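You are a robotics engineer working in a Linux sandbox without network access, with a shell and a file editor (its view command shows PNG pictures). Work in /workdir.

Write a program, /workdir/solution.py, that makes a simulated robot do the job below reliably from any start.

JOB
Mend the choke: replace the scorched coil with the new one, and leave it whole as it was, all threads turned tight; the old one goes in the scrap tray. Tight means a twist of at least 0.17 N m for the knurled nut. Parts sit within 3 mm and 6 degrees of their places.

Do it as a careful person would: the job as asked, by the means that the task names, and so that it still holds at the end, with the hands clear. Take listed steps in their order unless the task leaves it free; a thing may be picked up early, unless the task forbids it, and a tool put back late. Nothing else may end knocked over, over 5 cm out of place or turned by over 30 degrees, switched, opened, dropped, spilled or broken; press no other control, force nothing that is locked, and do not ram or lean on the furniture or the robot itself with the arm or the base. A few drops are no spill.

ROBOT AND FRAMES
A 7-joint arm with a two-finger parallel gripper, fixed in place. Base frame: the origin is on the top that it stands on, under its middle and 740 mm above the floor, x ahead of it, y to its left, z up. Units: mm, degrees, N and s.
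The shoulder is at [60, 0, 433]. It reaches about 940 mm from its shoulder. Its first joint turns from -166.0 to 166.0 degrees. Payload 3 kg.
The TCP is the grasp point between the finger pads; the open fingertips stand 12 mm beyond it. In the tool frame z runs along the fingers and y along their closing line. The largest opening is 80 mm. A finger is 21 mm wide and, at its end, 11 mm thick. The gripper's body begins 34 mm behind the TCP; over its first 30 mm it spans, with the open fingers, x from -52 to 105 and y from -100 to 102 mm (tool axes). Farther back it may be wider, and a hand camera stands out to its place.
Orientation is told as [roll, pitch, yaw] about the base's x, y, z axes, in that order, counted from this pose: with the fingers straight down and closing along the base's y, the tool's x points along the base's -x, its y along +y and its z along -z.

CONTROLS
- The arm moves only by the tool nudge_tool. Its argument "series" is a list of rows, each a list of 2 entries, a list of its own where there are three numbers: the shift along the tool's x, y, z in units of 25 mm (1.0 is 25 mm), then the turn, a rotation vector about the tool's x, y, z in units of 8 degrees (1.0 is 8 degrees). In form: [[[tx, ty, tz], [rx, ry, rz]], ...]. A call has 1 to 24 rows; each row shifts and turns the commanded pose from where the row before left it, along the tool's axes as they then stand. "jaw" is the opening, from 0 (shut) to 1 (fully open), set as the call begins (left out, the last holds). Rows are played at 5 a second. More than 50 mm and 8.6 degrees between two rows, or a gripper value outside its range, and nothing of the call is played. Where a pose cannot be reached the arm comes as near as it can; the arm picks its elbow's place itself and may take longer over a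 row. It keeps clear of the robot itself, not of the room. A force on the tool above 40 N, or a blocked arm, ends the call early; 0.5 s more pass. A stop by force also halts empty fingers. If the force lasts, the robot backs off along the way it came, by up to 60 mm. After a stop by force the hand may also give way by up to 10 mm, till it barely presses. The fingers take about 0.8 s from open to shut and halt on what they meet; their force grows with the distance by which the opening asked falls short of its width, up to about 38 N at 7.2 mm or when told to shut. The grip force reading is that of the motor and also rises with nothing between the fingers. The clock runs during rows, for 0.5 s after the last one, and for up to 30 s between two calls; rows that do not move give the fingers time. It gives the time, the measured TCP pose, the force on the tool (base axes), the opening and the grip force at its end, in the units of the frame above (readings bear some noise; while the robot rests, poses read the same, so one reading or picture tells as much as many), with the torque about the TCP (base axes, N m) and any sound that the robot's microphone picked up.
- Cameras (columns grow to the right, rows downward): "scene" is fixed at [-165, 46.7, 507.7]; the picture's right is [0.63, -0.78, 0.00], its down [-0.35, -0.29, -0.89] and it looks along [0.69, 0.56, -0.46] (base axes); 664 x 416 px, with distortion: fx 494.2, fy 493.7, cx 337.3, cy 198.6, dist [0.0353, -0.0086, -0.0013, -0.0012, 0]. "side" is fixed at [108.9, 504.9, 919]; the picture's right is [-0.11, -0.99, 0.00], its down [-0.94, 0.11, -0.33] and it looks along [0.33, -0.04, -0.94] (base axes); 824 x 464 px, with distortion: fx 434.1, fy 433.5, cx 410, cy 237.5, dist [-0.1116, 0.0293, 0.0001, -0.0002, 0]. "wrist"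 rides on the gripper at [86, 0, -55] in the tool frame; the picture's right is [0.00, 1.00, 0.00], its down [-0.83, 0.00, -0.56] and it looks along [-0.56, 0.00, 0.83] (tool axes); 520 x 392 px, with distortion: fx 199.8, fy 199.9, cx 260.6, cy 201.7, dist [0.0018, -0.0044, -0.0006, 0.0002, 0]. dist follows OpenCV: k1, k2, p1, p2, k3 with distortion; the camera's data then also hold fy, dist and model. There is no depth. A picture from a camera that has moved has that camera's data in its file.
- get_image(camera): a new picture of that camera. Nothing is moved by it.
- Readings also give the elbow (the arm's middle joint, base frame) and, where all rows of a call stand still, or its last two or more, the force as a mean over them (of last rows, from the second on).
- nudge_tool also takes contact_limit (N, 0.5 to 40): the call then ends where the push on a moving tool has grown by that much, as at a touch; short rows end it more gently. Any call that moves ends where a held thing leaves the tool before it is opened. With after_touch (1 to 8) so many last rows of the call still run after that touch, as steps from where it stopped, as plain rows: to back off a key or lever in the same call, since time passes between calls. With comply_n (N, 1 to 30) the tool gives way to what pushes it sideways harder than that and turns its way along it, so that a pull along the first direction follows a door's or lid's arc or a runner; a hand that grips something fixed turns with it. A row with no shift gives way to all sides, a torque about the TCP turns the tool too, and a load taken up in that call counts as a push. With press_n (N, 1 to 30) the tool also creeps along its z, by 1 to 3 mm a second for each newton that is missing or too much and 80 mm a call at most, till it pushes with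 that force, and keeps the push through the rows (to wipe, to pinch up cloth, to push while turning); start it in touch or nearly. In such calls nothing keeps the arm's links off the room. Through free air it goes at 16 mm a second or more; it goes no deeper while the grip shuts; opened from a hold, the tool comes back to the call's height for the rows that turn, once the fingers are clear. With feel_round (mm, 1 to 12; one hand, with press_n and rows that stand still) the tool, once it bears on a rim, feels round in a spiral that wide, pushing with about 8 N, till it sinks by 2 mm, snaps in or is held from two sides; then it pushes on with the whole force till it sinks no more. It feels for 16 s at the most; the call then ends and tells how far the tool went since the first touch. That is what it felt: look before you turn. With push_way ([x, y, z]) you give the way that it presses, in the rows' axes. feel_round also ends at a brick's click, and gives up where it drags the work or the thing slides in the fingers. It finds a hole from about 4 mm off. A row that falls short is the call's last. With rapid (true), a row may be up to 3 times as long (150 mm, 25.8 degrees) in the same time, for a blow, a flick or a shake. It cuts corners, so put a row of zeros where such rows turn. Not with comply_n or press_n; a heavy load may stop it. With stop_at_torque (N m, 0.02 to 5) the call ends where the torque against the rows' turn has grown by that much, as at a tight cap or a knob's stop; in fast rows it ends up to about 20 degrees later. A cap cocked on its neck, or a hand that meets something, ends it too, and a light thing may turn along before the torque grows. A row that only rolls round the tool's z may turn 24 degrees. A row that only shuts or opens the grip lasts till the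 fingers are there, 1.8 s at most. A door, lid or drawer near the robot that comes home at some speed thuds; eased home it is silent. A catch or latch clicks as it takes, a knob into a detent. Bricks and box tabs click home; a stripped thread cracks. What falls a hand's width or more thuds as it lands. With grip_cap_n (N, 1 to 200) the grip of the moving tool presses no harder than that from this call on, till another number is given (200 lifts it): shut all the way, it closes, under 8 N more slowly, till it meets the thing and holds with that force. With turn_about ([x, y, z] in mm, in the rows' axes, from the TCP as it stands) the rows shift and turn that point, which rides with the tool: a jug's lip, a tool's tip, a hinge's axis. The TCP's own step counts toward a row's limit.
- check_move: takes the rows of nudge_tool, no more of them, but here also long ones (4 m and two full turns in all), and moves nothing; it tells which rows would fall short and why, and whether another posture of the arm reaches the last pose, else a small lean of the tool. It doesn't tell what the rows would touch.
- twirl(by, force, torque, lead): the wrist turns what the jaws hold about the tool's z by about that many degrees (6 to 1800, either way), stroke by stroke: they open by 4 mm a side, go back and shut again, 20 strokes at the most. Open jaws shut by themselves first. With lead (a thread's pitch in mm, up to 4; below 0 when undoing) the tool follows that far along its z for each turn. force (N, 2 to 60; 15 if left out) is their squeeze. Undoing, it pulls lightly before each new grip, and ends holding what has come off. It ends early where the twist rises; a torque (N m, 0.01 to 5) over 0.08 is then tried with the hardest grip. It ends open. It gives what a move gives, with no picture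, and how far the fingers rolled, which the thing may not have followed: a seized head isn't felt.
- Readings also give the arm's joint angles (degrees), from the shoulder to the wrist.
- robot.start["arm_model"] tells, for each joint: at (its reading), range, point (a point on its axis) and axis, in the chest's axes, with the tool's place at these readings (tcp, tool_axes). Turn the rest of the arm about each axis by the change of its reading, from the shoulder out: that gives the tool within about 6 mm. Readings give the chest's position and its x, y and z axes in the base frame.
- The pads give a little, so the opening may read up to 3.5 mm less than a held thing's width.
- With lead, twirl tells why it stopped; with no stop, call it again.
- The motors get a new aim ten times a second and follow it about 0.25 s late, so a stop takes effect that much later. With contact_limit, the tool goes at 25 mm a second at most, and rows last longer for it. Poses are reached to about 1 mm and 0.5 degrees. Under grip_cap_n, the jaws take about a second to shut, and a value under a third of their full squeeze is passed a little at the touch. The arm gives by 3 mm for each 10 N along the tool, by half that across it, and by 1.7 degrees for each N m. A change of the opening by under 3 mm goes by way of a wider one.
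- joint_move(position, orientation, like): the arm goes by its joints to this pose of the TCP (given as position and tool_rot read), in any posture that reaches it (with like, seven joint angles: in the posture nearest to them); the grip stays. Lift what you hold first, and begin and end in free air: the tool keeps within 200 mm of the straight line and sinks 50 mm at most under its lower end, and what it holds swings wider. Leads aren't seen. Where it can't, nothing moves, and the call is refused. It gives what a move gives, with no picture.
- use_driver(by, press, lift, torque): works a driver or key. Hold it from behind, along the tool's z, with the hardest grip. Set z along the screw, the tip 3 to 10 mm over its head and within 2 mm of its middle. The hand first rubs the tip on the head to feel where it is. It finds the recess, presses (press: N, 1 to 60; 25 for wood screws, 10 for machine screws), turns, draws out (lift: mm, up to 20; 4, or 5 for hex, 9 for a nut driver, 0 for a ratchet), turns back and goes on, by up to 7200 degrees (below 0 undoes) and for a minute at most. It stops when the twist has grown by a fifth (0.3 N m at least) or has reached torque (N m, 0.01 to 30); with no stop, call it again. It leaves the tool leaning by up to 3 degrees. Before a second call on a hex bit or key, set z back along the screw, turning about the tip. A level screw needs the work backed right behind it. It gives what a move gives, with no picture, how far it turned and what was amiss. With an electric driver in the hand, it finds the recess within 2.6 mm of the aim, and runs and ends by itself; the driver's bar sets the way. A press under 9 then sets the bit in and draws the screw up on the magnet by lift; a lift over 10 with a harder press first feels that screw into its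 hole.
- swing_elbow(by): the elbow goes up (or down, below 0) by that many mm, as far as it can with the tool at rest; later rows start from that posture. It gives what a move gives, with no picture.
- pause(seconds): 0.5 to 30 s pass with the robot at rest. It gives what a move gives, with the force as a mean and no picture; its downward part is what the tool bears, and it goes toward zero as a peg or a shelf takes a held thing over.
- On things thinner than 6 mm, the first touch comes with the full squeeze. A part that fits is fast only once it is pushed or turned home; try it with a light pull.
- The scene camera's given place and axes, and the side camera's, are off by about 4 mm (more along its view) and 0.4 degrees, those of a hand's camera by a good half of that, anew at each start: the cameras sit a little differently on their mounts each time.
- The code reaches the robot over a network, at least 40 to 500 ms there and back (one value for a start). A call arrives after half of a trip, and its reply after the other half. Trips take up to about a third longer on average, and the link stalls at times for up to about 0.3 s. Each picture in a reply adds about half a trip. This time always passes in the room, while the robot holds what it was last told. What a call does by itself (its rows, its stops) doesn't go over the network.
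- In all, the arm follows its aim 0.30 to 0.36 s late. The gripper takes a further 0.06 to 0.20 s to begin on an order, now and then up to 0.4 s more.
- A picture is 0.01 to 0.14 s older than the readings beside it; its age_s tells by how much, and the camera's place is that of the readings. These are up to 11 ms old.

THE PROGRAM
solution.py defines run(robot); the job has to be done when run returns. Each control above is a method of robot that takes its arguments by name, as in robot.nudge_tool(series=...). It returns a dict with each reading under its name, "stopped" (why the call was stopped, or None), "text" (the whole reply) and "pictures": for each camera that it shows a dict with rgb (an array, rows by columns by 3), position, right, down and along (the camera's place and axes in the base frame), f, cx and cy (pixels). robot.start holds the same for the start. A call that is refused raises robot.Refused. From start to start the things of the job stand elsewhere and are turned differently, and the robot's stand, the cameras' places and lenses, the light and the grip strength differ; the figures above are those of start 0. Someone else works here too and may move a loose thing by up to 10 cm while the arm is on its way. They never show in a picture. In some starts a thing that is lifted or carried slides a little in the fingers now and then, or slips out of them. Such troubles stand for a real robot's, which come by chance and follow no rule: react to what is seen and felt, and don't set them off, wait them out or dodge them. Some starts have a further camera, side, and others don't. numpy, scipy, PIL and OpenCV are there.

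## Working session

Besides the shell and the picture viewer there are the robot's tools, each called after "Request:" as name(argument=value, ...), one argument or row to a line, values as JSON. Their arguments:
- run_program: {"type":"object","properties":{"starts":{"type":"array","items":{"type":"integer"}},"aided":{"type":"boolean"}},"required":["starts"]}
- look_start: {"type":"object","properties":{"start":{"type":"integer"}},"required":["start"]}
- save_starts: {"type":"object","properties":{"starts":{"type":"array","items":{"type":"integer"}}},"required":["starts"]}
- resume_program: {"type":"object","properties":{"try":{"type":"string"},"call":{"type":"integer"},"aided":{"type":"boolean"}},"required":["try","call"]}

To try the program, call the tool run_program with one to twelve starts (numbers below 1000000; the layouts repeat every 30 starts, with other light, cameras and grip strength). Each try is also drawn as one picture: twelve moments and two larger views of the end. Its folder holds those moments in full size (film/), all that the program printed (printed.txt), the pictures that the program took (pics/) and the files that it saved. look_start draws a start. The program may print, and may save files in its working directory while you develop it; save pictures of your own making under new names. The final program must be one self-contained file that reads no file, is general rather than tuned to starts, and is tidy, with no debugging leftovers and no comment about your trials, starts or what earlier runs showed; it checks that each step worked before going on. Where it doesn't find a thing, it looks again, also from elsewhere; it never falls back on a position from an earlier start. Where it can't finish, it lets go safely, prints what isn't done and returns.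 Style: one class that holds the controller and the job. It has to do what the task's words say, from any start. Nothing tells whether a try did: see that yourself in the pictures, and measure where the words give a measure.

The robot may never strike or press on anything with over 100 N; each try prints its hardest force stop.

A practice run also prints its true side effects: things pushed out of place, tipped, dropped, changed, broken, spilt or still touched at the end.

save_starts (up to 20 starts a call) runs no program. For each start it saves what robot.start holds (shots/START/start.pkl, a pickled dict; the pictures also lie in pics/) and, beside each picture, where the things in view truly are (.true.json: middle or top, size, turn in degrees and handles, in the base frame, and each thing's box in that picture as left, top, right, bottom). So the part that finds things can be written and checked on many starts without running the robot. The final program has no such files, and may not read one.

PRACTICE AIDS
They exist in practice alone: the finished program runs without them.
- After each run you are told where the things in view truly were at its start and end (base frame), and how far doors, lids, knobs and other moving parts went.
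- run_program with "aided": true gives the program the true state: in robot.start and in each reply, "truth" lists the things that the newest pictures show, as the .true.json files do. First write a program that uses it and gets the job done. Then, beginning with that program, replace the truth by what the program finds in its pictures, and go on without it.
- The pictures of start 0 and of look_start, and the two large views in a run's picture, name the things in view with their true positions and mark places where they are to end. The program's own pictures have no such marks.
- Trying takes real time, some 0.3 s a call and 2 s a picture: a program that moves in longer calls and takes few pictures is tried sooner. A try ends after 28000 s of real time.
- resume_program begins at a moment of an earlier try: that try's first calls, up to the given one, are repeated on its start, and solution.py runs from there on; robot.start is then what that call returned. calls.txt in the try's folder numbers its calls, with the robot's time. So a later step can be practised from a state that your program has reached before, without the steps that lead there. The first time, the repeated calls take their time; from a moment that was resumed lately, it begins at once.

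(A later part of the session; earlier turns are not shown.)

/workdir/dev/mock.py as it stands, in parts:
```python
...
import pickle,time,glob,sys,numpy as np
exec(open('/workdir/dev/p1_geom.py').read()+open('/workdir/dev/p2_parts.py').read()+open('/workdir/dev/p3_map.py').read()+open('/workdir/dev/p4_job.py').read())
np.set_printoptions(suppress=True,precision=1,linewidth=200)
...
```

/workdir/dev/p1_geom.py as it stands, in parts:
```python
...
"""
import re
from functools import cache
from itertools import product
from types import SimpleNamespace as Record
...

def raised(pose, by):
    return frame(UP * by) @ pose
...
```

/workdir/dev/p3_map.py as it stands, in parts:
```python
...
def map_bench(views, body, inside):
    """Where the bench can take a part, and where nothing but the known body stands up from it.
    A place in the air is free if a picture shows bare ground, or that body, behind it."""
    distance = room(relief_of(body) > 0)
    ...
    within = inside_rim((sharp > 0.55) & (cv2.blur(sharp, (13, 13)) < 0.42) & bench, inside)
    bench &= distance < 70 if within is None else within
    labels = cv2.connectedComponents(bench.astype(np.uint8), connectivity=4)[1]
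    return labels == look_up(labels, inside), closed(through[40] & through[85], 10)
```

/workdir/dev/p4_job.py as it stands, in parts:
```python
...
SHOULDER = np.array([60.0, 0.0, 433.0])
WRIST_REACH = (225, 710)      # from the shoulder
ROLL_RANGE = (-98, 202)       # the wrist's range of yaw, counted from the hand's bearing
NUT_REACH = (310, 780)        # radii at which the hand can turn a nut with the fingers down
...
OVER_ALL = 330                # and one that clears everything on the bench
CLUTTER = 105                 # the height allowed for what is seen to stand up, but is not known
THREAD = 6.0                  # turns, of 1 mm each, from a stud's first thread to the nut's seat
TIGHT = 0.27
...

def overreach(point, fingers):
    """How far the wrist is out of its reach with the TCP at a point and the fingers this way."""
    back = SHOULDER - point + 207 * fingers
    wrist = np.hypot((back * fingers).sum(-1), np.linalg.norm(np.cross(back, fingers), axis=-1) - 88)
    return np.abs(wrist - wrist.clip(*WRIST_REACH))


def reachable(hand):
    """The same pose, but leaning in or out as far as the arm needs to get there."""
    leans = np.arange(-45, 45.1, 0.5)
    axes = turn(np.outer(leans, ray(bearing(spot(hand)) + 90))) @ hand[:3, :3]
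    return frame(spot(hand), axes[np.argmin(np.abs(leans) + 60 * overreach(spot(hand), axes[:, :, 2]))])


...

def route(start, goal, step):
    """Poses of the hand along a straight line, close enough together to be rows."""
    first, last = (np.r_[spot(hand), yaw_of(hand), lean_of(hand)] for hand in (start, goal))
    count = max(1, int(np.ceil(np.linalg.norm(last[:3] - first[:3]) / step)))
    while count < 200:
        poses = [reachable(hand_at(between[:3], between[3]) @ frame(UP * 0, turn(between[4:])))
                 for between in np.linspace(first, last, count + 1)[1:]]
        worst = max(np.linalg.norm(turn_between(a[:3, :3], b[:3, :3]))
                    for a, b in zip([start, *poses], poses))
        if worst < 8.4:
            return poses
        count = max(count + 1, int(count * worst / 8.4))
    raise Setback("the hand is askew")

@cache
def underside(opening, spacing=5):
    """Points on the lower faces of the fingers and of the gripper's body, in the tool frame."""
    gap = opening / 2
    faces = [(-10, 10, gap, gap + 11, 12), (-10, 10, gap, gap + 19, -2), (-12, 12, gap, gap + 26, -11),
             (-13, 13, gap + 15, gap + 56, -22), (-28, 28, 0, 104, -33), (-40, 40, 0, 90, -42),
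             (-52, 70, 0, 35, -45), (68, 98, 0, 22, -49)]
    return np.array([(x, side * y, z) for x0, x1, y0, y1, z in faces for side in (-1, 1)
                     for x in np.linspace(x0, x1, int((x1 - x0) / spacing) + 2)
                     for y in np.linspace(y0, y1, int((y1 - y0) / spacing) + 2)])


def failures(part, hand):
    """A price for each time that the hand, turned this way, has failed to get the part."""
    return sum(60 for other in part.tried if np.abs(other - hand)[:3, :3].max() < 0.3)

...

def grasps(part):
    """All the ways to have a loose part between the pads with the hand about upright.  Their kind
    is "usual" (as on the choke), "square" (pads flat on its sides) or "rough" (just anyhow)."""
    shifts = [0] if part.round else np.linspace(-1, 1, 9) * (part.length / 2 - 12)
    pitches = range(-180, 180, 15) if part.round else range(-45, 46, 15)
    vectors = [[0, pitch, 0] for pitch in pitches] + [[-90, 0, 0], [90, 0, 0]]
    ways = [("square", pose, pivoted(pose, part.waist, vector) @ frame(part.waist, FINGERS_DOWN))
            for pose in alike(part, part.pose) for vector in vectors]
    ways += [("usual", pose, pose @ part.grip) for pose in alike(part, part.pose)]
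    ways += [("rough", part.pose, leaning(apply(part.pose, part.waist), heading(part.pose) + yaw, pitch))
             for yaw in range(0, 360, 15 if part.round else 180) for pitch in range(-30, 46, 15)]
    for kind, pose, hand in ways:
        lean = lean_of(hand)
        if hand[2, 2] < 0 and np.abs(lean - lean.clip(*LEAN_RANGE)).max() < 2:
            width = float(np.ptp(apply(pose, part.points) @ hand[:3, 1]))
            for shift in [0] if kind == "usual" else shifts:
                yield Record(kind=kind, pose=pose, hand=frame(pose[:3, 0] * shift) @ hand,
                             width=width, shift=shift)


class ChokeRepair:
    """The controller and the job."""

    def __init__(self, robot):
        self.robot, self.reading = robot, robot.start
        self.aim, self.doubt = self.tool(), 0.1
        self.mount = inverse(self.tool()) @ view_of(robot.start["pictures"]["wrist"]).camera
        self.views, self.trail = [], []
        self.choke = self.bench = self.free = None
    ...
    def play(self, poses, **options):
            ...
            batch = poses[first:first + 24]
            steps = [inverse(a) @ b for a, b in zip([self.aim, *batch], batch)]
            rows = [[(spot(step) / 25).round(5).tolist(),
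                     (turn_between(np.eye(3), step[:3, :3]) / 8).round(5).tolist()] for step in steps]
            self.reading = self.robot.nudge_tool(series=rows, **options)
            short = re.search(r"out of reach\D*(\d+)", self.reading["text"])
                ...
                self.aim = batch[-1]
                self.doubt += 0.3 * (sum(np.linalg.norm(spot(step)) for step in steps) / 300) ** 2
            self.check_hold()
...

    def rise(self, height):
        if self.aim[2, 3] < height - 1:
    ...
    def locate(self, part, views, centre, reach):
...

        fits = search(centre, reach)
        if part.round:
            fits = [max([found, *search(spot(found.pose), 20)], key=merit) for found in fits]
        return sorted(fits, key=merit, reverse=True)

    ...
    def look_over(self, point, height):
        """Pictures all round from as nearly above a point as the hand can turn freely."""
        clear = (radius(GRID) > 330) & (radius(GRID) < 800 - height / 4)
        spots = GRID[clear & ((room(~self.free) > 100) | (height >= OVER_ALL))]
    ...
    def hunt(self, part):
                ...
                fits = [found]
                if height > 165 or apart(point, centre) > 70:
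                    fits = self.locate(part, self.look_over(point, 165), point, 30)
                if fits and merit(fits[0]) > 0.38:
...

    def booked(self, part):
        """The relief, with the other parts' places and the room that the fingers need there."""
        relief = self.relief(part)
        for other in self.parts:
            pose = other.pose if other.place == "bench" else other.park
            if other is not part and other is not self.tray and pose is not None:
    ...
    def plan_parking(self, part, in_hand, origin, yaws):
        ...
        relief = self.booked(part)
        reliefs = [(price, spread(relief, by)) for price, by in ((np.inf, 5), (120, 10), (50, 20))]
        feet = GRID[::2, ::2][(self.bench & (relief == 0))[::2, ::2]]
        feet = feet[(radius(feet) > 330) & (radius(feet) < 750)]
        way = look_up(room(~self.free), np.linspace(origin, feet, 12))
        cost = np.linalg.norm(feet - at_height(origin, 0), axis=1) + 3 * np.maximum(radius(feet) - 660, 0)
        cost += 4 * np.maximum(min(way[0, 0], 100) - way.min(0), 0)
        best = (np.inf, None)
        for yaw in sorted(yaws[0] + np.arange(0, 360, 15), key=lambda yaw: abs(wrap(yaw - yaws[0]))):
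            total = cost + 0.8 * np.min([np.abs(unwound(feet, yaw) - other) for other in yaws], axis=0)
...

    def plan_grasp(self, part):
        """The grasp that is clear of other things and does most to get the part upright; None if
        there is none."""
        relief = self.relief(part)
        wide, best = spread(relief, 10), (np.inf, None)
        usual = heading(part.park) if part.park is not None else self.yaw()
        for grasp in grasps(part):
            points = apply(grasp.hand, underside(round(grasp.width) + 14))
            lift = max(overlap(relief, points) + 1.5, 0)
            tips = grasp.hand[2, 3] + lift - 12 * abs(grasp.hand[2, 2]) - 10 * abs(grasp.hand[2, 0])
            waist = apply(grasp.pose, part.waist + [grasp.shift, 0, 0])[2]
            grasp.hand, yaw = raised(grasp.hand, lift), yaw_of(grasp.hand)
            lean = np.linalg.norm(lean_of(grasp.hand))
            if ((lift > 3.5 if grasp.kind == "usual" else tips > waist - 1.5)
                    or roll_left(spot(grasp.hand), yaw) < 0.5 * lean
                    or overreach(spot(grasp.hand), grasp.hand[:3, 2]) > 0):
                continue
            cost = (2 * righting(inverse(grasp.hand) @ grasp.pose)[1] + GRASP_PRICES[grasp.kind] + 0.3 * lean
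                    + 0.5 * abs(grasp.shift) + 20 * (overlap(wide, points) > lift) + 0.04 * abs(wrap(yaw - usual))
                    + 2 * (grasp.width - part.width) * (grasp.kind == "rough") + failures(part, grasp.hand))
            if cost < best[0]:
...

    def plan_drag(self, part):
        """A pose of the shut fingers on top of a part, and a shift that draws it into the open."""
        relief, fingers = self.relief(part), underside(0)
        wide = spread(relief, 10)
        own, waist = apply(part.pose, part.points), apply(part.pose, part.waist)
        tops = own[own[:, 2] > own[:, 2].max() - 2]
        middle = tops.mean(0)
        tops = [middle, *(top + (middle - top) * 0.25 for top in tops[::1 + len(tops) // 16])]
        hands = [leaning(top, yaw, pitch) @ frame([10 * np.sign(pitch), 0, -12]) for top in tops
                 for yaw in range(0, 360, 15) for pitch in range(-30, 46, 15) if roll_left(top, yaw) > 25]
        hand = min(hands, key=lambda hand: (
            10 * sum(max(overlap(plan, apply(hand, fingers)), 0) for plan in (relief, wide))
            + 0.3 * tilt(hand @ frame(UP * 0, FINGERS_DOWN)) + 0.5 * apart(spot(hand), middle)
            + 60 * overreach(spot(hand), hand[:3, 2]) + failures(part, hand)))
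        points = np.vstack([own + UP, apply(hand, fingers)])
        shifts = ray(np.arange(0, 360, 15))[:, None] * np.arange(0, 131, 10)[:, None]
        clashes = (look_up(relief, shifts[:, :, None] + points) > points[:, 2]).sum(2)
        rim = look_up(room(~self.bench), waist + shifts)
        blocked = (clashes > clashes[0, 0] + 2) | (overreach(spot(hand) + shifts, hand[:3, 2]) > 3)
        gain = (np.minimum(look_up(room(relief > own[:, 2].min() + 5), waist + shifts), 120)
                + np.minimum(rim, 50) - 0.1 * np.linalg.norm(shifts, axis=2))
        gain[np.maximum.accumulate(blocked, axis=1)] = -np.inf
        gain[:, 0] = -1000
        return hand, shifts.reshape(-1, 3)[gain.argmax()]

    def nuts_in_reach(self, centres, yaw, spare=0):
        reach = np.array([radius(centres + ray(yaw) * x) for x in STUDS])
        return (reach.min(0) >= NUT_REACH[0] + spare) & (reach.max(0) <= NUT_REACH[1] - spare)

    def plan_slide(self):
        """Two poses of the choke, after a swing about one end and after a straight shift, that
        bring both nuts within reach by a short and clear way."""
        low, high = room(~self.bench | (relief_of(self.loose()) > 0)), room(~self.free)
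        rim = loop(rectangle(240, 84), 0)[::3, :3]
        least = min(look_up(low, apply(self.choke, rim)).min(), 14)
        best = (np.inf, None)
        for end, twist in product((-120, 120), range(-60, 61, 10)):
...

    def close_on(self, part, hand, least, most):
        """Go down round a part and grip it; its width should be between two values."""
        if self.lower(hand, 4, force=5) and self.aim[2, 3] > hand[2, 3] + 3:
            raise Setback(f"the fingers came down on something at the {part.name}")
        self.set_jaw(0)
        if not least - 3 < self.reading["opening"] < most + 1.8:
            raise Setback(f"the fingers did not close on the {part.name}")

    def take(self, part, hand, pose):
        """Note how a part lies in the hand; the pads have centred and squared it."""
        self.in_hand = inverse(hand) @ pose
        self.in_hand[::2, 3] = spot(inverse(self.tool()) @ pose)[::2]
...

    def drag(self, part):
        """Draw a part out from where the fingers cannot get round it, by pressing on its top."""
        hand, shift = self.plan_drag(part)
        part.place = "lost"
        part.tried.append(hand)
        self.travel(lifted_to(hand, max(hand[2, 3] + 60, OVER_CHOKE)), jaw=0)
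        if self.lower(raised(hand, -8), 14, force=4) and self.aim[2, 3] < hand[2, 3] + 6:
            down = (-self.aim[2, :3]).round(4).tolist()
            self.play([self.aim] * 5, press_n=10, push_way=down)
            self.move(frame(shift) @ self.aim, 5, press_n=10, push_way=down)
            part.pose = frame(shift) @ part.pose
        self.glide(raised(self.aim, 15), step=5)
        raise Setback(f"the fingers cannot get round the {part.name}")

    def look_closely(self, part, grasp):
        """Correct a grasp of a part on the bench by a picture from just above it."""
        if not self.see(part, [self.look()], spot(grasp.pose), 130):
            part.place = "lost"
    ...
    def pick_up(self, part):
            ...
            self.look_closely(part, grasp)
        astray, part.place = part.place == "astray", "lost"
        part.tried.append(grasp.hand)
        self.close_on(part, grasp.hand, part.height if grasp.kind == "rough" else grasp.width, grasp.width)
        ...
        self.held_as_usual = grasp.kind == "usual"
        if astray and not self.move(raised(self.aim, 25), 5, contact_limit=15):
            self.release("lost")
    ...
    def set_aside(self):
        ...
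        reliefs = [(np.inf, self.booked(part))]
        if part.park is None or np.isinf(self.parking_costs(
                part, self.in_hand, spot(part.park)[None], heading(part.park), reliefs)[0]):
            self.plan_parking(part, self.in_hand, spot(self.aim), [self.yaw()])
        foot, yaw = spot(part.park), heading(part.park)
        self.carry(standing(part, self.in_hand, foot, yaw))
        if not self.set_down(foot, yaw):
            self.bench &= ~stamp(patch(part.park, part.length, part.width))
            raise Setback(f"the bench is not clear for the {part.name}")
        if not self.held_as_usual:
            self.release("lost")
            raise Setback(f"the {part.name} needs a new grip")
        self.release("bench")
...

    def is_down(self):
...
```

```bash
cd /workdir; cat > /tmp/e.py <<'E'
exec(open('/workdir/dev/ed.py').read())
sub('''WRIST_REACH = (225, 710)      # from the shoulder
''','''UPPER_ARM, FOREARM = 327, 393
WRIST_REACH = (225, 710)      # from the shoulder
''')
sub('''CLUTTER = 105                 # the height allowed for what is seen to stand up, but is not known
''','''CLUTTER = (105, 280)          # the heights allowed for unknown things, at their rim and further in
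''')
meth('overreach','''
def overreach(point, fingers):
    """How far the wrist is out of its reach, or bent too far back, with the TCP at a point and the
    fingers this way."""
    back = SHOULDER - point + 207 * fingers
    along, across = -(back * fingers).sum(-1), np.linalg.norm(np.cross(back, fingers), axis=-1) - 88
    wrist = np.hypot(along, across)
    span = wrist.clip(*WRIST_REACH)
    corner = np.arccos((FOREARM ** 2 + span ** 2 - UPPER_ARM ** 2) / (2 * FOREARM * span))
    lean = np.arccos(np.clip(-fingers[..., 2], -1, 1))
    bend = np.degrees(corner - np.arctan2(across, along) + 0.3 * lean)
    return np.abs(wrist - span) + 3 * np.maximum(bend - 18, 0)
''','')
meth('route','''
def route(start, goal, step):
    """Poses of the hand along a straight line, close enough together to be rows."""
    first, last = (np.r_[spot(hand), yaw_of(hand), lean_of(hand)] for hand in (start, goal))
    count = max(np.linalg.norm(last[:3] - first[:3]) / step, np.linalg.norm(last[3:] - first[3:]) / 8)
    poses = [start]
    for between in np.linspace(first, last, int(count + 0.99) + 1 + (count < 0.01))[1:]:
        pose = reachable(hand_at(between[:3], between[3]) @ frame(UP * 0, turn(between[4:])))
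        leg = step_between(poses[-1], pose)
        shares = np.linspace(0, 1, int(np.linalg.norm(leg[3:]) / 8.4) + 2)[1:]
        poses += [nudged(poses[-1], leg * share) for share in shares]
    return poses[1:]
''','')
sub('''    count = max(np.linalg.norm(last[:3] - first[:3]) / step, np.linalg.norm(last[3:] - first[3:]) / 8)
    poses = [start]
    for between in np.linspace(first, last, int(count + 0.99) + 1 + (count < 0.01))[1:]:''','''    count = max(np.linalg.norm((last - first)[:3]) / step, np.linalg.norm((last - first)[3:]) / 8, 1)
    poses = [start]
    for between in np.linspace(first, last, int(np.ceil(count)) + 1)[1:]:''')
meth('underside','''
@cache
def underside(opening, spacing=5):
    """Points on the lower faces of the fingers and of the gripper's body, and round the wrist, in
    the tool frame."""
    gap = opening / 2
    faces = [(-10, 10, gap, gap + 11, 12), (-10, 10, gap, gap + 19, -2), (-12, 12, gap, gap + 26, -11),
             (-13, 13, gap + 15, gap + 56, -22), (-28, 28, 0, 104, -33), (-40, 40, 0, 90, -42),
             (-52, 70, 0, 35, -45), (68, 98, 0, 22, -49)]
    wrist = ray(np.arange(0, 360, 30))[:, None] * 52 - np.outer(np.arange(120, 281, 20), UP)
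    return np.vstack([[(x, side * y, z) for x0, x1, y0, y1, z in faces for side in (-1, 1)
                       for x in np.linspace(x0, x1, int((x1 - x0) / spacing) + 2)
                       for y in np.linspace(y0, y1, int((y1 - y0) / spacing) + 2)], *wrist])
''','')
s=s.replace('@cache\n@cache\n','@cache\n')
meth('failures','''
def failures(part, pose):
    """A price for each time that about this pose has been of no use with the part."""
    return sum(60 for other in part.tried
               if np.abs(other - pose)[:3, :3].max() < 0.5 and apart(spot(other), spot(pose)) < 40)
''','')
sub('''            steps = [inverse(a) @ b for a, b in zip([self.aim, *batch], batch)]
            rows = [[(spot(step) / 25).round(5).tolist(),
                     (turn_between(np.eye(3), step[:3, :3]) / 8).round(5).tolist()] for step in steps]
            self.reading = self.robot.nudge_tool(series=rows, **options)''','''            steps = np.array([step_between(a, b) for a, b in zip([self.aim, *batch], batch)])
            rows = (steps.reshape(-1, 2, 3) / [[25], [8]]).round(5).tolist()
            self.reading = self.robot.nudge_tool(series=rows, **options)''')
sub("0.3 * (sum(np.linalg.norm(spot(step)) for step in steps) / 300) ** 2","0.3 * (np.linalg.norm(steps[:, :3], axis=1).sum() / 300) ** 2")
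meth('sweep','''
    def reckon(self):
        """Rows are relative, so the commanded pose is reckoned.  Draw it toward the measured one."""
        gain = self.doubt / (self.doubt + 1)
        self.aim = nudged(self.aim, gain * step_between(self.aim, self.tool()))
        self.doubt *= 1 - gain

    def sweep(self, poses, **options):
        """Go through poses in free air."""
        if not self.play(poses, **options):
            raise Setback("the arm was stopped on its way")
        self.reckon()
''')
sub('''    def rise(self, height):''','''    def home_in(self, goal):
        """Close what gap is left between the measured pose and a goal."""
        for _ in range(2):
            if np.linalg.norm(spot(self.tool()) - spot(reachable(goal))) > 1.2:
                self.doubt += 3
                self.reckon()
                self.move(goal, 2, contact_limit=5)

    def rise(self, height):''')
sub("spot(self.tool()) - spot(reachable(goal))","spot(self.tool()) - spot(goal)")
meth('relief','''
    def relief(self, without=None, slope=2):
        """The known things, and the unknown ones rising by a slope from their rims."""
        clutter = np.clip(slope * room(self.free), *CLUTTER) * ~self.free
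        return np.maximum(relief_of(self.scene(without)), clutter)
''')
sub('''        fits = search(centre, reach)
        if part.round:
            fits = [max([found, *search(spot(found.pose), 20)], key=merit) for found in fits]
        return sorted(fits, key=merit, reverse=True)''','''        fits = search(centre, reach)
        if part.round:
            fits = [max([found, *search(spot(found.pose), 20)], key=merit) for found in fits]
        return sorted(fits, key=lambda found: -merit(found) - 0.15 * look_up(self.free, spot(found.pose)))''')
sub('''        clear = (radius(GRID) > 330) & (radius(GRID) < 800 - height / 4)''','''        clear = self.bench & (radius(GRID) > 330) & (radius(GRID) < 800 - height / 4)''')
sub('''                if height > 165 or apart(point, centre) > 70:
                    fits = self.locate''','''                if (height > 165 or apart(point, centre) > 70) and merit(found) > (0.25 if height > 165 else 0.3):
                    fits = self.locate''')
# parking
sub('''        relief = self.relief(part)
        for other in self.parts:
            pose = other.pose''','''        relief = self.relief(part, slope)
        for other in self.parts:
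            pose = other.pose''')
sub("def booked(self, part):","def booked(self, part, slope=2):")
sub('''        reliefs = [(price, spread(relief, by)) for price, by in ((np.inf, 5), (120, 10), (50, 20))]
''','''        reliefs = [(price, spread(relief, by)) for price, by in ((np.inf, 5), (120, 10), (50, 20))]
        reliefs.append((300, spread(self.booked(part, SHEER), 10)))
''')
sub('''THREAD = 6.0 ''','''SHEER = 100                   # a slope that takes them to be walls
THREAD = 6.0 ''')
sub('''        cost += 4 * np.maximum(min(way[0, 0], 100) - way.min(0), 0)
''','''        cost += 4 * np.maximum(min(way[0, 0], 100) - way.min(0), 0)
        cost += sum(150 * (np.linalg.norm(feet - foot, axis=1) < 60) for foot in self.shunned)
''')
sub("self.views, self.trail = [], []","self.views, self.trail, self.shunned = [], [], []")
sub('''        wide, best = spread(relief, 10), (np.inf, None)
        usual''','''        wide, best = spread(self.relief(part, SHEER), 10), (np.inf, None)
        usual''')
meth('plan_drag','''
    def plan_drag(self, part):
        """A pose of the shut fingers on top of a part, and a shift that draws it to where they can
        get round it.  Bars slide best sideways."""
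        relief, fingers = self.relief(part), underside(0)
        wide = spread(self.relief(part, SHEER), 10)
        own, waist = apply(part.pose, part.points), apply(part.pose, part.waist)
        tops = own[own[:, 2] > own[:, 2].max() - 2]
        middle = tops.mean(0)
        tops = [middle, *(top + (middle - top) * 0.25 for top in tops[::1 + len(tops) // 16])]
        hands = [leaning(top, yaw, pitch) @ frame([10 * np.sign(pitch), 0, -12]) for top in tops
                 for yaw in range(0, 360, 15) for pitch in range(-30, 46, 15) if roll_left(top, yaw) > 25]
        hand = min(hands, key=lambda hand: (
            10 * sum(max(overlap(plan, apply(hand, fingers)), 0) for plan in (relief, wide))
            + 0.6 * tilt(hand @ frame(UP * 0, FINGERS_DOWN)) + 0.5 * apart(spot(hand), middle)
            + 60 * overreach(spot(hand), hand[:3, 2]) + failures(part, hand) / 4))
        points = np.vstack([own + UP, apply(hand, fingers)])
        ways, lengths = np.arange(0, 360, 15), np.arange(0, 131, 10)
        shifts = ray(ways)[:, None] * lengths[:, None]
        clashes = (look_up(relief, shifts[:, :, None] + points) > points[:, 2]).sum(2)
        blocked = (clashes > clashes[0, 0] + 2) | (overreach(spot(hand) + shifts, hand[:3, 2]) > 3)
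        hands = [leaning(at_height(waist, max(part.grip[2, 3], 14)), heading(part.pose) + yaw, 0)
                 for yaw in range(0, 360, 30 if part.round else 180)]
        crowding = np.min([
            (look_up(wide, shifts[:, :, None] + body) > body[:, 2]).sum(2)
            for body in (apply(pose, underside(part.width + 14, 10)) for pose in hands)], axis=0)
        cost = (2 * np.minimum(crowding, 40) + 60 * (crowding > 0) + 0.3 * lengths
                + 2 * np.maximum(50 - look_up(room(~self.bench), waist + shifts), 0)
                + 40 * (not part.round) * np.abs(ray(ways) @ part.pose[:3, :1])
                + [[failures(part, upright(waist, way))] for way in ways])
        cost[np.maximum.accumulate(blocked, axis=1)] = np.inf
        cost[:, :2] = 1000
        way, length = np.unravel_index(cost.argmin(), cost.shape)
        part.tried += [hand, upright(waist, ways[way])]
        return hand, shifts[way, length]
''')
sub('''        part.place = "lost"
        part.tried.append(hand)
''','''        part.place = "lost"
''')
meth('close_on','''
    def close_on(self, part, hand, least, most):
        """Go down round a part and grip it; its width should be between two values."""
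        if not self.lower(hand, 4, force=5):
            self.home_in(hand)
        elif self.aim[2, 3] > hand[2, 3] + 3:
            raise Setback(f"the fingers came down on something at the {part.name}")
        self.set_jaw(0)
        if not least - 3 < self.reading["opening"] < most + 1.8:
            raise Setback(f"the fingers did not close on the {part.name}")
''')
sub('''        astray, part.place = part.place == "astray", "lost"
''','''        part.place = "lost"
''')
sub("if astray and not self.move(raised(self.aim, 25), 5, contact_limit=15):","if not self.move(raised(self.aim, 25), 5, contact_limit=15):")
sub('''        foot, yaw = spot(part.park), heading(part.park)
        self.carry(standing(part, self.in_hand, foot, yaw))
        if not self.set_down(foot, yaw):
            self.bench &= ~stamp(patch(part.park, part.length, part.width))
            raise Setback(f"the bench is not clear for the {part.name}")
''','''        foot, yaw = spot(part.park), heading(part.park)
        try:
            self.carry(standing(part, self.in_hand, foot, yaw))
            if not self.set_down(foot, yaw):
                raise Setback(f"the bench is not clear for the {part.name}")
        except Setback:
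            if self.held:
                part.park = None
                self.shunned.append(foot)
            raise
''')
sub('''            self.glide(raised(entry, 10), step=10)
''','''            self.glide(raised(entry, 10), step=10)
            self.home_in(raised(entry, 10))
''')
sub("touched = self.lower(raised(goal, -5), 12, force=6)","touched = self.lower(raised(goal, -8), 15, force=6)")
meth('back_off','''
    def back_off(self):
        """Open the empty fingers and lift them clear; untwist the wrist if it has turned over."""
        with suppress(Setback):
            if not self.held:
                self.set_jaw(max(self.reading["opening"] + 14, 40))
            self.rise(OVER_CHOKE + 20)
            if abs(self.reading["joint angles"][4]) > 120:
                self.rise(390)
                self.swing(around(410, bearing(spot(self.aim)), 390))
''')
sub('''                self.hunt(self.tray)
''','''                self.see(self.tray, self.look_over(middle, OVER_ALL), middle, 300)
''')
meth('let_go','''
    def let_go(self):
        """Put down what is held, on the spot if it will go nowhere else, and lift the fingers clear."""
        for _ in range(3):
            with suppress(Setback, RuntimeError):
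                if self.held:
                    self.set_aside()
            self.back_off()
        if self.held:
            self.lower(lifted_to(self.aim, 12), 30)
            self.release("lost")
        self.rise(260)
''')
save()
p='/workdir/dev/p1_geom.py'; s=open(p).read()
sub("import re\n","import re\nfrom contextlib import suppress\n")
sub('''def raised(pose, by):''','''def step_between(pose, other):
    return np.r_[apply(inverse(pose), spot(other)), turn_between(pose[:3, :3], other[:3, :3])]


def raised(pose, by):''')
save()
p='/workdir/dev/p3_map.py'; s=open(p).read()
sub('''    bench &= distance < 70 if within is None else within
''','''    bench &= distance < 70 if within is None else within & (distance < 220)
''')
sub('''    A place in the air is free if a picture shows bare ground, or that body, behind it."""''','''    A place in the air is free if a picture shows bare ground, or that body, behind it.  A plain
    wall looks the same, so the bench is trusted only near the body."""''')
save()
E
python3 /tmp/e.py; cat > /tmp/t.py <<'E'
exec(open('/workdir/dev/loc.py').read())
# J6 model check
R=[]
for f in sorted(glob.glob('/workdir/runs/020*/log.pkl')):
    for e in pickle.load(open(f,'rb')):
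        J=e['joint angles']
        if abs(J[4])<12:
            T=toolpose(e); back=SHOULDER-spot(T)+207*T[:3,2]; al=-back@T[:3,2]; ac=np.linalg.norm(np.cross(back,T[:3,2]))-88; w=np.hypot(al,ac)
            R.append((J[5],np.degrees(np.arctan2(ac,al)-np.arccos((393**2+w*w-327**2)/(2*393*w)))-12))
R=np.array(R); print(len(R),R[:,0].min(),(R[:,0]-R[:,1]).mean(),(R[:,0]-R[:,1]).std())
for z in (14,40,117):
  print(z,[ (r,round(tilt(reachable(hand_at(around(r,30,z),0))@frame(UP*0,FINGERS_DOWN)),1)) for r in (195,213,240,270,300,780)])
for lean in (15,30,45):
  print(lean,[r for r in range(300,800,25) if overreach(around(r,0,16),leaning(UP*0,0,-lean)[:3,2])==0],[r for r in range(250,800,25) if overreach(around(r,0,16),leaning(UP*0,90,-lean)[:3,2])==0][:1],[r for r in range(250,800,25) if overreach(around(r,0,16),leaning(UP*0,0,lean)[:3,2])==0][-1:])
E
python3 /tmp/t.py
```

```text
216 -4.2 0.15159501344250298 0.2307983463801559
14 [(195, 7.0), (213, 5.0), (240, 1.5), (270, 0.0), (300, 0.0), (780, 5.0)]
40 [(195, 9.5), (213, 3.0), (240, 0.0), (270, 0.0), (300, 0.0), (780, 2.5)]
117 [(195, 26.0), (213, 21.5), (240, 14.0), (270, 5.5), (300, 0.0), (780, 0.0)]
15 [450, 475, 500, 525, 550, 575, 600, 625, 650, 675, 700, 725, 750, 775] [250] [700]
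30 [650, 675, 700, 725, 750, 775] [250] [650]
45 [] [250] [575]
```

```bash
cd /workdir; cat > /tmp/t.py <<'E'
exec(open('/workdir/dev/loc.py').read())
import time
def limit(j,run):
    k=setup(run); j.bench=j.bench&(room(relief_of(k.scene())>0)<220)
ims=[]
for run,n,name in (('020_start18',163,'scorched coil'),('020_start25',None,'knurled nut'),('020_start28',142,'iron yoke'),('020_start28',163,'iron yoke'),('020_start28',196,'iron yoke'),('020_start29',351,'knurled nut'),('020_start11',None,'iron yoke'),('020_start21',None,None)):
    L=pickle.load(open(f'/workdir/runs/{run}/log.pkl','rb'))
    lost=[e for e in L if any(p[1]=='lost' and p[0]==name for p in e['parts']) and e['n']>40]
    if name is None:
        lost=[e for e in L if 280<e['n']<306]; name=[p[0] for p in lost[-1]['parts'] if p[1]=='lost'][0]
    e=[e for e in L if e['n']==n][0] if n else (lost[-1] if '25' in run or '21' in run else lost[3])
    j=state(run,e); limit(j,run); j.aim=j.robot.T=toolpose(e)
    P=[p for p in j.parts if p.place=='lost' and p.name==name][0]
    V=list(rload(run,lambda x:e['n']-10<x['n']<=e['n']).values())[-4:]
    f=j.locate(P,V,spot(V[0].tool),80)[0]; j.settle(P,f.pose)
    print(run,name,P.place,spot(P.pose),round(tilt(P.pose)))
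    for it in range(5):
        t=time.time(); g=j.plan_grasp(P); extra=[]
        if g is None:
            h,sh=j.plan_drag(P); print('  drag',spot(h),lean_of(h),sh,round(time.time()-t,1)); P.pose=frame(sh)@P.pose
            if P.place=='astray' : P.pose=upright(at_height(spot(P.pose),0),heading(P.pose))
            continue
        ih=inverse(g.hand)@g.pose
        print('  grasp',spot(g.hand),round(yaw_of(g.hand)),lean_of(g.hand),g.kind,round(righting(ih)[1]),round(time.time()-t,1))
        if g.kind=='usual': break
        P.place='hand'; t=time.time(); j.plan_parking(P,ih,spot(g.hand),[yaw_of(g.hand)])
        H=standing(P,ih,spot(P.park),heading(P.park)); print('  park',spot(P.park),round(heading(P.park)),lean_of(H),round(time.time()-t,1))
        pose=H@ih
        if righting(ih)[1]>5:
            tl=tilt(pose); want=0 if tl<25 else (90 if tl<135 else 180)
            ax=np.cross(UP,pose[:3,2]); ax/=np.linalg.norm(ax); pose=frame(spot(pose),turn(ax*(want-tl))@pose[:3,:3])
        pose=raised(pose,-apply(pose,P.points)[:,2].min()); j.settle(P,pose)
    ims.append(picture(j,[apply(g.hand,underside(40,10))] if g else []))
cv2.imwrite('/tmp/a.png',np.vstack([np.hstack(ims[:4]),np.hstack(ims[4:])]))
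E
python3 /tmp/t.py
```

```text
020_start18 scorched coil astray [519.3 360.5  27.9] 87
  grasp [536.  357.6  28.8] -10 [ -0.  -32.8  -0. ] square 15 1.0Traceback (most recent call last):
  File "/tmp/t.py", line 26, in <module>
    P.place='hand'; t=time.time(); j.plan_parking(P,ih,spot(g.hand),[yaw_of(g.hand)])
                                   ~~~~~~~~~~~~~~^^^^^^^^^^^^^^^^^^^^^^^^^^^^^^^^^^^^
  File "<string>", line 1219, in plan_parking
RuntimeError: there is no room on the bench for the scorched coil
```

```bash
cd /workdir; cat > /tmp/e.py <<'E'
exec(open('/workdir/dev/ed.py').read())
meth('parking_costs','''
    def parking_costs(self, part, in_hand, feet, yaw, reliefs):
        """What speaks against standing a part at these points.  One that will not be upright yet
        should have room for the hand to lean both ways."""
        hand = standing(part, in_hand, UP * 0, yaw)
        hands = [(np.inf, hand)]
        if righting(in_hand)[1] > 20:
            hands += [(200, leaning(spot(hand), yaw, pitch)) for pitch in LEAN_RANGE[:, 1]]
        own = apply(hand @ in_hand, part.points[::4])
        edge = look_up(room(~self.bench), feet[:, None] + own).min(1)
        cost = np.where(edge < 14, np.inf, 3 * np.maximum(45 - edge, 0))
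        cost[roll_left(feet, yaw) < 12 + 0.5 * np.linalg.norm(lean_of(hand))] = np.inf
        for most, pose in hands:
            points = np.vstack([own, apply(pose, underside(part.width + 14, 12))])
            points[:, 2] = np.maximum(points[:, 2] - 3, 0.5)
            cost[overreach(feet + spot(pose), pose[:3, 2]) > 0] += most
            for price, relief in reliefs:
                left = np.isfinite(cost)
                cost[left] += np.where(overlap(relief, feet[left, None] + points) > 0, min(price, most), 0)
        return cost
''')
save()
E
python3 /tmp/e.py; python3 /tmp/t.py
```

```text
020_start18 scorched coil astray [519.3 360.5  27.9] 87
  grasp [536.  357.6  28.8] -10 [ -0.  -32.8  -0. ] square 15 1.2
  park [520. 470.   0.] 170 [-0. 45.  0.] 1.0
  grasp [515.7 470.8  36. ] -25 [ 0.  0. -0.] usual 0 1.4
020_start25 knurled nut astray [283.8 328.9   5.8] 57
  grasp [272.  328.5  15.7] 123 [ 0. 15. -0.] rough 78 0.6
  park [350. 160.   0.] 108 [-25.1 -32.    0. ] 1.4
  grasp [354.  163.8  15.5] 106 [ 0.  0. -0.] usual 0 0.9
020_start28 iron yoke bench [576.3 371.8   0. ] 0
  drag [559. 375.  26.] [0. 0. 0.] [0. 0. 0.] 2.3
  drag [554.2 351.8  26. ] [ 0.  0. -0.] [17.3 10.   0. ] 2.1
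  drag [638.4 411.5  26. ] [0. 0. 0.] [-17.3 -10.    0. ] 1.9
  drag [559. 375.  26.] [0. 0. 0.] [0. 0. 0.] 2.3
  drag [533.5 343.   26. ] [0. 0. 0.] [17.3 10.   0. ] 2.2
020_start28 iron yoke bench [552.8 331.1   0. ] 0
  drag [554.  342.3  26. ] [ 0.  0. -0.] [ 10.  -17.3   0. ] 2.0
  drag [543.4 316.   26. ] [0. 0. 0.] [ 5.2 19.3  0. ] 1.6
  drag [567.9 333.1  26. ] [0. 0. 0.] [ -0. -20.   0.] 1.3
  drag [569.8 311.2  29.4] [ 0. 30.  0.] [-10.   17.3   0. ] 1.3
  drag [517.9 323.6  26. ] [ 0.  0. -0.] [19.3 -5.2  0. ] 1.3
020_start28 iron yoke bench [519.5 278.8   0. ] 0
  drag [524.1 286.7  28.2] [  0. -15.  -0.] [ 10.  -17.3   0. ] 1.3
  drag [528.4 274.1  29.6] [ 0. 45.  0.] [10.  17.3  0. ] 1.3
  drag [559.  301.8  29.4] [-0. 30. -0.] [ -0. -20.   0.] 1.2
  drag [504.4 243.1  29.4] [ -0. -30.  -0.] [-5.2 19.3  0. ] 1.4
  drag [535.5 288.   29.4] [-0. 30. -0.] [19.3 -5.2  0. ] 1.5
020_start29 knurled nut astray [388.6 259.4  20.3] 179
  grasp [388.8 259.2  17.5] 165 [-0.9 45.9 -0. ] square 103 0.6
  park [290. 270.   0.] 165 [ -0. -32.   0.] 0.4
  grasp [289.7 270.1  16.9] -15 [ -0. -30.  -0.] square 15 0.5
  park [290. 260.   0.] -15 [ 0. 45. -0.] 0.1
  grasp [293.5 259.1  15.5] -15 [ 0.  0. -0.] usual 0 0.8
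020_start11 iron yoke astray [535.1 314.4  13.5] 82
  drag [543.6 304.   40.1] [ 0.  0. -0.] [-96.6  25.9   0. ] 1.1
  grasp [438.5 340.3  14. ] 182 [ 0.  0. -0.] usual 0 0.2
020_start21 insulating bar bench [499.2 511.    0. ] 0
  drag [498.7 513.   24.2] [-0. 15.  0.] [-35.4  35.4   0. ] 1.5
  grasp [463.8 546.4  13.5] 222 [0. 0. 0.] usual 0 0.4
```

```bash
cd /workdir; cat > /tmp/e.py <<'E'
exec(open('/workdir/dev/ed.py').read())
sub('''CLUTTER = (105, 280)          # the heights allowed for unknown things, at their rim and further in
SHEER = 100                   # a slope that takes them to be walls
''','''CLUTTER = 105                 # the height allowed for what is seen to stand up, but is not known
TALL = 280                    # and the most that it may have
''')
meth('relief','''
    def relief(self, without=None, rim=CLUTTER):
        """The known things, and the unknown ones rising steeply from the height of their rims."""
        unknown = np.clip(2 * room(self.free), rim, TALL) * ~self.free
        return np.maximum(relief_of(self.scene(without)), unknown)
''')
sub("def booked(self, part, slope=2):","def booked(self, part, rim=CLUTTER):")
sub("self.relief(part, slope)","self.relief(part, rim)")
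sub("self.booked(part, SHEER)","self.booked(part, TALL)")
meth('plan_grasp','''
    def plan_grasp(self, part):
        """The grasp that is clear of other things and does most to get the part upright; None if
        there is none."""
        relief, wide = self.relief(part, 0), spread(self.relief(part, TALL), 10)
        usual = heading(part.park) if part.park is not None else self.yaw()
        best = (np.inf, None)
        for grasp in grasps(part):
            points = apply(grasp.hand, underside(round(grasp.width) + 14))
            lift = max(overlap(relief, points) + 1.5, 0)
            grasp.hand, yaw = raised(grasp.hand, lift), yaw_of(grasp.hand)
            if lift > grasp.leeway or overreach(spot(grasp.hand), grasp.hand[:3, 2]) > 0:
                continue
            cost = (2 * righting(inverse(grasp.hand) @ grasp.pose)[1] + grasp.price
                    + 20 * (overlap(wide, points) > lift) + 0.04 * abs(wrap(yaw - usual))
                    + failures(part, grasp.hand))
            if cost < best[0]:
                best = (cost, grasp)
        return best[1] if best[0] < 700 else None
''')
meth('grasps','''
def grasps(part):
    """All the ways to have a loose part between the pads with the hand about upright.  Their kind
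    is "usual" (as on the choke), "square" (pads flat on its sides) or "rough" (just anyhow), and
    leeway is how much higher the hand may stay."""
    shifts = [0] if part.round else np.linspace(-1, 1, 9) * (part.length / 2 - 12)
    pitches = range(-180, 180, 15) if part.round else range(-45, 46, 15)
    vectors = [[0, pitch, 0] for pitch in pitches] + [[-90, 0, 0], [90, 0, 0]]
    ways = [("square", pose, pivoted(pose, part.waist, vector) @ frame(part.waist, FINGERS_DOWN))
            for pose in alike(part, part.pose) for vector in vectors]
    ways += [("usual", pose, pose @ part.grip) for pose in alike(part, part.pose)]
    ways += [("rough", part.pose, leaning(apply(part.pose, part.waist), heading(part.pose) + yaw, pitch))
             for yaw in range(0, 360, 15 if part.round else 180) for pitch in range(-30, 46, 15)]
    for kind, pose, hand in ways:
        lean = lean_of(hand)
        if (hand[2, 2] > 0 or np.abs(lean - lean.clip(*LEAN_RANGE)).max() > 2
                or roll_left(spot(hand), yaw_of(hand)) < 0.5 * np.linalg.norm(lean)):
            continue
        width = float(np.ptp(apply(pose, part.points) @ hand[:3, 1]))
        price = GRASP_PRICES[kind] + 0.3 * np.linalg.norm(lean) + 2 * (width - part.width) * (kind == "rough")
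        leeway = 3.5 if kind == "usual" else 12 * abs(hand[2, 2]) + 10 * abs(hand[2, 0]) - 1.5
        for shift in [0] if kind == "usual" else shifts:
            yield Record(kind=kind, pose=pose, hand=frame(pose[:3, 0] * shift) @ hand, width=width,
                         price=price + 0.5 * abs(shift), leeway=leeway)
''','')
meth('plan_drag','''
    def fingertip_at(self, part, tips, pitches):
        """The pose of the shut fingers, with their end at one of these points, that is least in the way."""
        reliefs = [self.relief(part, 0), spread(self.relief(part, TALL), 10)]
        hands = [leaning(tip, yaw, pitch) @ frame([10 * np.sign(pitch), 0, -12]) for tip in tips
                 for yaw in range(0, 360, 15) for pitch in pitches if roll_left(tip, yaw) > 25]
        return min(hands, key=lambda hand: (
            np.dot([20, 1], [max(overlap(relief, apply(hand, underside(0))), 0) for relief in reliefs])
            + 0.6 * np.linalg.norm(lean_of(hand)) + 0.5 * apart(spot(hand), tips[0])
            + 60 * overreach(spot(hand), hand[:3, 2]) + failures(part, hand) / 4))

    def crowding(self, part, shifts):
        """What would speak against gripping a part after each of these shifts."""
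        relief, waist = spread(self.relief(part, 0), 5), apply(part.pose, part.waist)
        cost = 300 - np.minimum(look_up(room(relief > waist[2]), waist + shifts), 120)
        options = list(grasps(part))
        for grasp in options[::1 + len(options) // 200]:
            points = apply(raised(grasp.hand, grasp.leeway - 1.5), underside(round(grasp.width) + 14, 10))
            clear = overlap(relief, shifts[..., None, :] + points) <= 0
            clear &= overreach(spot(grasp.hand) + shifts, grasp.hand[:3, 2]) == 0
            cost[clear] = np.minimum(cost[clear], grasp.price / 2)
        return cost + 2 * np.maximum(50 - look_up(room(~self.bench), waist + shifts), 0)

    def plan_drag(self, part):
        """How the shut fingers can bring a part to where they get round it: by pressing on its top,
        which works best sideways, or by pushing a bar from behind."""
        relief = self.relief(part, 0)
        own, waist = apply(part.pose, part.points), apply(part.pose, part.waist)
        tops = own[own[:, 2] > own[:, 2].max() - 2]
        tops = tops.mean(0) + 0.75 * np.vstack([UP * 0, tops[::1 + len(tops) // 16] - tops.mean(0)])
        on_top = self.fingertip_at(part, tops, range(-30, 46, 15))
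        options = [(on_top, way, 0, 30 + 90 * abs(ray(way)[0]) * (not part.round)) for way in range(0, 360, 15)]
        for way in range(0, 360 * (not part.round), 90):
            ahead = ray(heading(part.pose) + way)
            behind = at_height(waist + ahead * (((own - waist) @ ahead).min() - 20), own[:, 2].min() + 3)
            options.append((self.fingertip_at(part, [behind], [0]), way, 8, 0))
        lengths = np.arange(0, 131, 10)
        shifts = np.array([np.outer(lengths, ray(heading(part.pose) + way)) for _, way, _, _ in options])
        costs = self.crowding(part, shifts) + 0.2 * lengths + np.where(lengths < 20, 1000, 0)
        marks = [upright(waist, heading(part.pose) + way) for _, way, _, _ in options]
        for (hand, _, gap, price), steps, cost, mark in zip(options, shifts, costs, marks):
            points = np.vstack([own + UP, apply(hand, underside(0))])
            clashes = (look_up(relief, steps[:, None] + points) > points[:, 2]).sum(1)
            blocked = (clashes > clashes[0] + 2) | (overreach(spot(hand) + steps, hand[:3, 2]) > 3)
            cost += price + failures(part, mark) + 1000 * np.maximum.accumulate(blocked)
            cost += 1000 * (gap and overlap(relief, points[len(own):]) > 0)
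        option, length = np.unravel_index(costs.argmin(), costs.shape)
        hand, _, gap, _ = options[option]
        part.tried += [hand, marks[option]]
        return Record(hand=hand, gap=gap, shift=shifts[option, length])
''')
meth('drag','''
    def drag(self, part):
        """Move a part out from where the fingers cannot get round it."""
        plan = self.plan_drag(part)
        part.place = "lost"
        self.travel(lifted_to(plan.hand, max(plan.hand[2, 3] + 60, OVER_CHOKE)), jaw=0)
        self.lower(raised(plan.hand, 0 if plan.gap else -8), 14, force=4)
        if abs(self.aim[2, 3] - plan.hand[2, 3]) < 5:
            push = dict(press_n=10, push_way=(-self.aim[2, :3]).round(4).tolist())
            if plan.gap:
                push = dict(contact_limit=15)
            self.play([self.aim] * 5, **push)
            self.move(frame(plan.shift * (1 + plan.gap / np.linalg.norm(plan.shift))) @ self.aim, 5, **push)
            part.pose = frame(plan.shift) @ part.pose
        self.glide(raised(self.aim, 20), step=5)
        raise Setback(f"the fingers cannot get round the {part.name}")
''')
save()
p='/workdir/dev/spy.py'; s=open(p).read()
sub("round(r.shift),","round(r.price),")
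sub("say('  =',spot(r[0]),lean_of(r[0]),r[1],overlap(self.relief(a[0]),apply(r[0],underside(0))))","say('  =',spot(r.hand),lean_of(r.hand),r.shift,'push' if r.gap else 'top')")
save()
E
python3 /tmp/e.py; sed -i "s/h,sh=j.plan_drag(P); print('  drag',/r=j.plan_drag(P); h,sh=r.hand,r.shift; print('  drag',r.gap,/" /tmp/t.py; python3 /tmp/t.py
```

```text
020_start18 scorched coil astray [519.3 360.5  27.9] 87
  grasp [536.  357.6  28.8] -10 [ -0.  -32.8  -0. ] square 15 0.7
  park [520. 470.   0.] 170 [-0. 45.  0.] 0.8
  grasp [515.7 470.8  36. ] -25 [ 0.  0. -0.] usual 0 1.0
020_start25 knurled nut astray [283.8 328.9   5.8] 57
  grasp [272.  328.5  15.7] 123 [ 0. 15. -0.] rough 78 0.5
  park [350. 160.   0.] 108 [-25.1 -32.    0. ] 1.3
  grasp [354.  163.8  15.5] 106 [ 0.  0. -0.] usual 0 0.7
020_start28 iron yoke bench [576.3 371.8   0. ] 0
  drag 0 [559. 375.  26.] [0. 0. 0.] [-22.4 -55.7   0. ] 6.5
  grasp [510.4 297.6  15.7] 203 [ 0. 15. -0.] square 0 0.2
  park [480. 340.   0.] -22 [-0. 15.  0.] 0.9
  grasp [509.2 328.2  16.9] -22 [ 0. 30. -0.] square 0 0.1
  park [500. 330.   0.] -22 [-0. 30. -0.] 0.6
  grasp [514.6 324.1  17.6] -22 [ 0. 15. -0.] square 0 0.2
  park [510. 320.   0.] -22 [ 0. 15. -0.] 0.9
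  grasp [524.6 314.1  15.5] -22 [0. 0. 0.] square 0 0.2
  park [520. 310.   0.] 68 [0. 0. 0.] 1.0
020_start28 iron yoke bench [552.8 331.1   0. ] 0
  drag 8 [539.5 361.4  15. ] [ 0.  0. -0.] [  8.  -18.3   0. ] 6.6
  grasp [531.9 300.2  18.4] 24 [  0. -15.   0.] square 0 0.2
  park [490. 330.   0.] 159 [ -0. -15.  -0.] 0.9
  grasp [519.3 318.5  15.7] 159 [ -0. -15.  -0.] square 0 0.2
  park [490. 330.   0.] 159 [ -0. -15.  -0.] 0.8
  grasp [519.3 318.5  15.7] 159 [ -0. -15.  -0.] square 0 0.2
  park [490. 330.   0.] 159 [ -0. -15.  -0.] 0.8
  grasp [519.3 318.5  15.7] 159 [ -0. -15.  -0.] square 0 0.2
  park [490. 330.   0.] 159 [ -0. -15.  -0.] 0.8
020_start28 iron yoke bench [519.5 278.8   0. ] 0
  drag 8 [500.3 305.6  15. ] [0. 0. 0.] [ 11.7 -16.2   0. ] 6.1
  drag 0 [530.8 263.9  29.6] [-0. 45.  0.] [16.5 36.4  0. ] 6.0
  drag 8 [528.4 325.8  15. ] [0. 0. 0.] [ 11.7 -16.2   0. ] 6.1
  drag 8 [636.5 338.1  15. ] [0. 0. 0.] [-16.2 -11.7   0. ] 6.7
  drag 8 [620.3 326.5  15. ] [0. 0. 0.] [-16.2 -11.7   0. ] 6.8
020_start29 knurled nut astray [388.6 259.4  20.3] 179
  grasp [388.8 259.2  17.5] 165 [-0.9 45.9 -0. ] square 103 0.7
  park [290. 270.   0.] 165 [ -0. -32.   0.] 0.5
  grasp [289.7 270.1  16.9] -15 [ -0. -30.  -0.] square 15 0.8
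  park [290. 260.   0.] -15 [ 0. 45. -0.] 0.1
  grasp [293.5 259.1  15.5] -15 [ 0.  0. -0.] usual 0 0.9
020_start11 iron yoke astray [535.1 314.4  13.5] 82
  drag 0 [543.6 304.   40.1] [0. 0. 0.] [-0.8 30.   0. ] 7.6
  drag 0 [572.2 342.1  28.2] [  0. -15.   0.] [-100.    -2.8    0. ] 6.4
  grasp [434.3 341.6  14. ] 2 [0. 0. 0.] usual 0 0.3
020_start21 insulating bar bench [499.2 511.    0. ] 0
  drag 0 [498.7 513.   24.2] [-0. 15.  0.] [-26.6  29.9   0. ] 6.7
  grasp [472.6 540.9  13.5] 222 [0. 0. 0.] usual 0 0.3
```

```bash
cd /workdir; cat > /tmp/e.py <<'E'
exec(open('/workdir/dev/ed.py').read())
sub('''        """What speaks against standing a part at these points.  One that will not be upright yet
        should have room for the hand to lean both ways."""''','''        """What speaks against standing a part at these points.  There should be room for the next
        grip too: the usual one, or, till the part is upright, one with the hand leaning either way."""''')
sub('''            hands += [(200, leaning(spot(hand), yaw, pitch)) for pitch in LEAN_RANGE[:, 1]]
''','''            hands += [(200, leaning(spot(hand), yaw, pitch)) for pitch in LEAN_RANGE[:, 1]]
        elif not np.allclose(in_hand, inverse(part.grip), atol=0.1):
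            hands += [(500, upright(UP * 0, yaw) @ part.grip)]
''')
sub('''        if part.park is None or np.isinf(self.parking_costs(
                part, self.in_hand, spot(part.park)[None], heading(part.park), reliefs)[0]):''','''        if part.park is None or self.parking_costs(
                part, self.in_hand, spot(part.park)[None], heading(part.park), reliefs)[0] > 150:''')
save()
E
python3 /tmp/e.py; cat > /tmp/t2.py <<'E'
exec(open('/workdir/dev/loc.py').read())
run='020_start28'; L=pickle.load(open(f'/workdir/runs/{run}/log.pkl','rb')); e=[e for e in L if e['n']==196][0]
j=state(run,e); j.aim=j.robot.T=toolpose(e); P=j.bars[2]; P.pose=upright([519.5,278.8,0],35.8); P.place='bench'
G=plan_grid((0,0),130,10); c=j.crowding(P,G); print(c[::-1].round().astype(int)[::1,::2])
r=j.plan_drag(P); print(r)
cv2.imwrite('/tmp/a.png',cv2.resize(picture(j),None,fx=2,fy=2,interpolation=0))
E
python3 /tmp/t2.py
```

```text
[[ 26  26  28 300 300 300 300 300 300 300 295 289 278 268]
 [ 20  26  26 110 300 300 300 300 300 295 295 295 282 263]
 [ 26 102 286 300 300 300 300 300 295 286 300 300 285 265]
 [104 267 102 300 300 300 300 295 286 285 300 300 285 265]
 [110 275  36 295 300 300 295 286 278 285 300 300 285 265]
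 [293  34 275 289 300 295 286 278 268 282 295 295 282 263]
 [ 34 293 285 282 290 286 278 268 260 275 285 285 275 260]
 [ 26  36 295 286 280 278 268  34 254  34 275 275 268 254]
 [ 28 300 300 295 286 278 265 251  34 260 265 265 260 258]
 [ 34 295 300 300 118 286 272 256  28 251 255 255 256 275]
 [284 286 295  34 300 293 278  26 238 241 245 254 266 299]
 [279 278  26  34 300  26 280 260 240 240 251 262 289 324]
 [275 268  26 285 295 300 280 260 240 249 258 285 316 348]
 [271   0  28 286  34  28 118 258 246 257 279 313 339 372]
 [108   0 271 118  36 290 273 256 256 273 303 336 363 386]
 [ 26 260 275 293 300 286 268 253 270 297 330 357 386 400]
 [ 26 268 279  26 300 282 264 263 294 324 357 380 400 400]
 [286 278 284 300 295 278 260 288 315 348 378 400 400 400]
 [ 36 286 289 300  28 273 279 314 345 378 390 400 400 400]
 [300  36 293 300 289 277 302 336 367 390 400 400 400 400]
 [300 300 295 300 284 289 325 361 390 400 400 400 400 400]
 [293 300 104 295 287 307 350 386 400 400 400 400 400 400]
 [284  34 300 293 295 324 371 218 400 400 400 400 400 400]
 [285 290 290 286 298 339 124 218 400 400 400 400 400 400]
 [ 36 300 300 293 308 345 210 218 400 400 400 400 400 400]
 [300 300 300 300 310  96 210 134 218 400 400 400 400 400]
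 [300 300 300 300 308  94 128 134 218 400 400 400 400 400]]
namespace(hand=array([[ -0.9,   0.5,   0. , 520.2],
       [  0.5,   0.9,   0. , 291.3],
       [  0. ,   0. ,  -1. ,  26. ],
       [  0. ,   0. ,   0. ,   1. ]]), gap=0, shift=array([44.2, 54.2,  0. ]))
```

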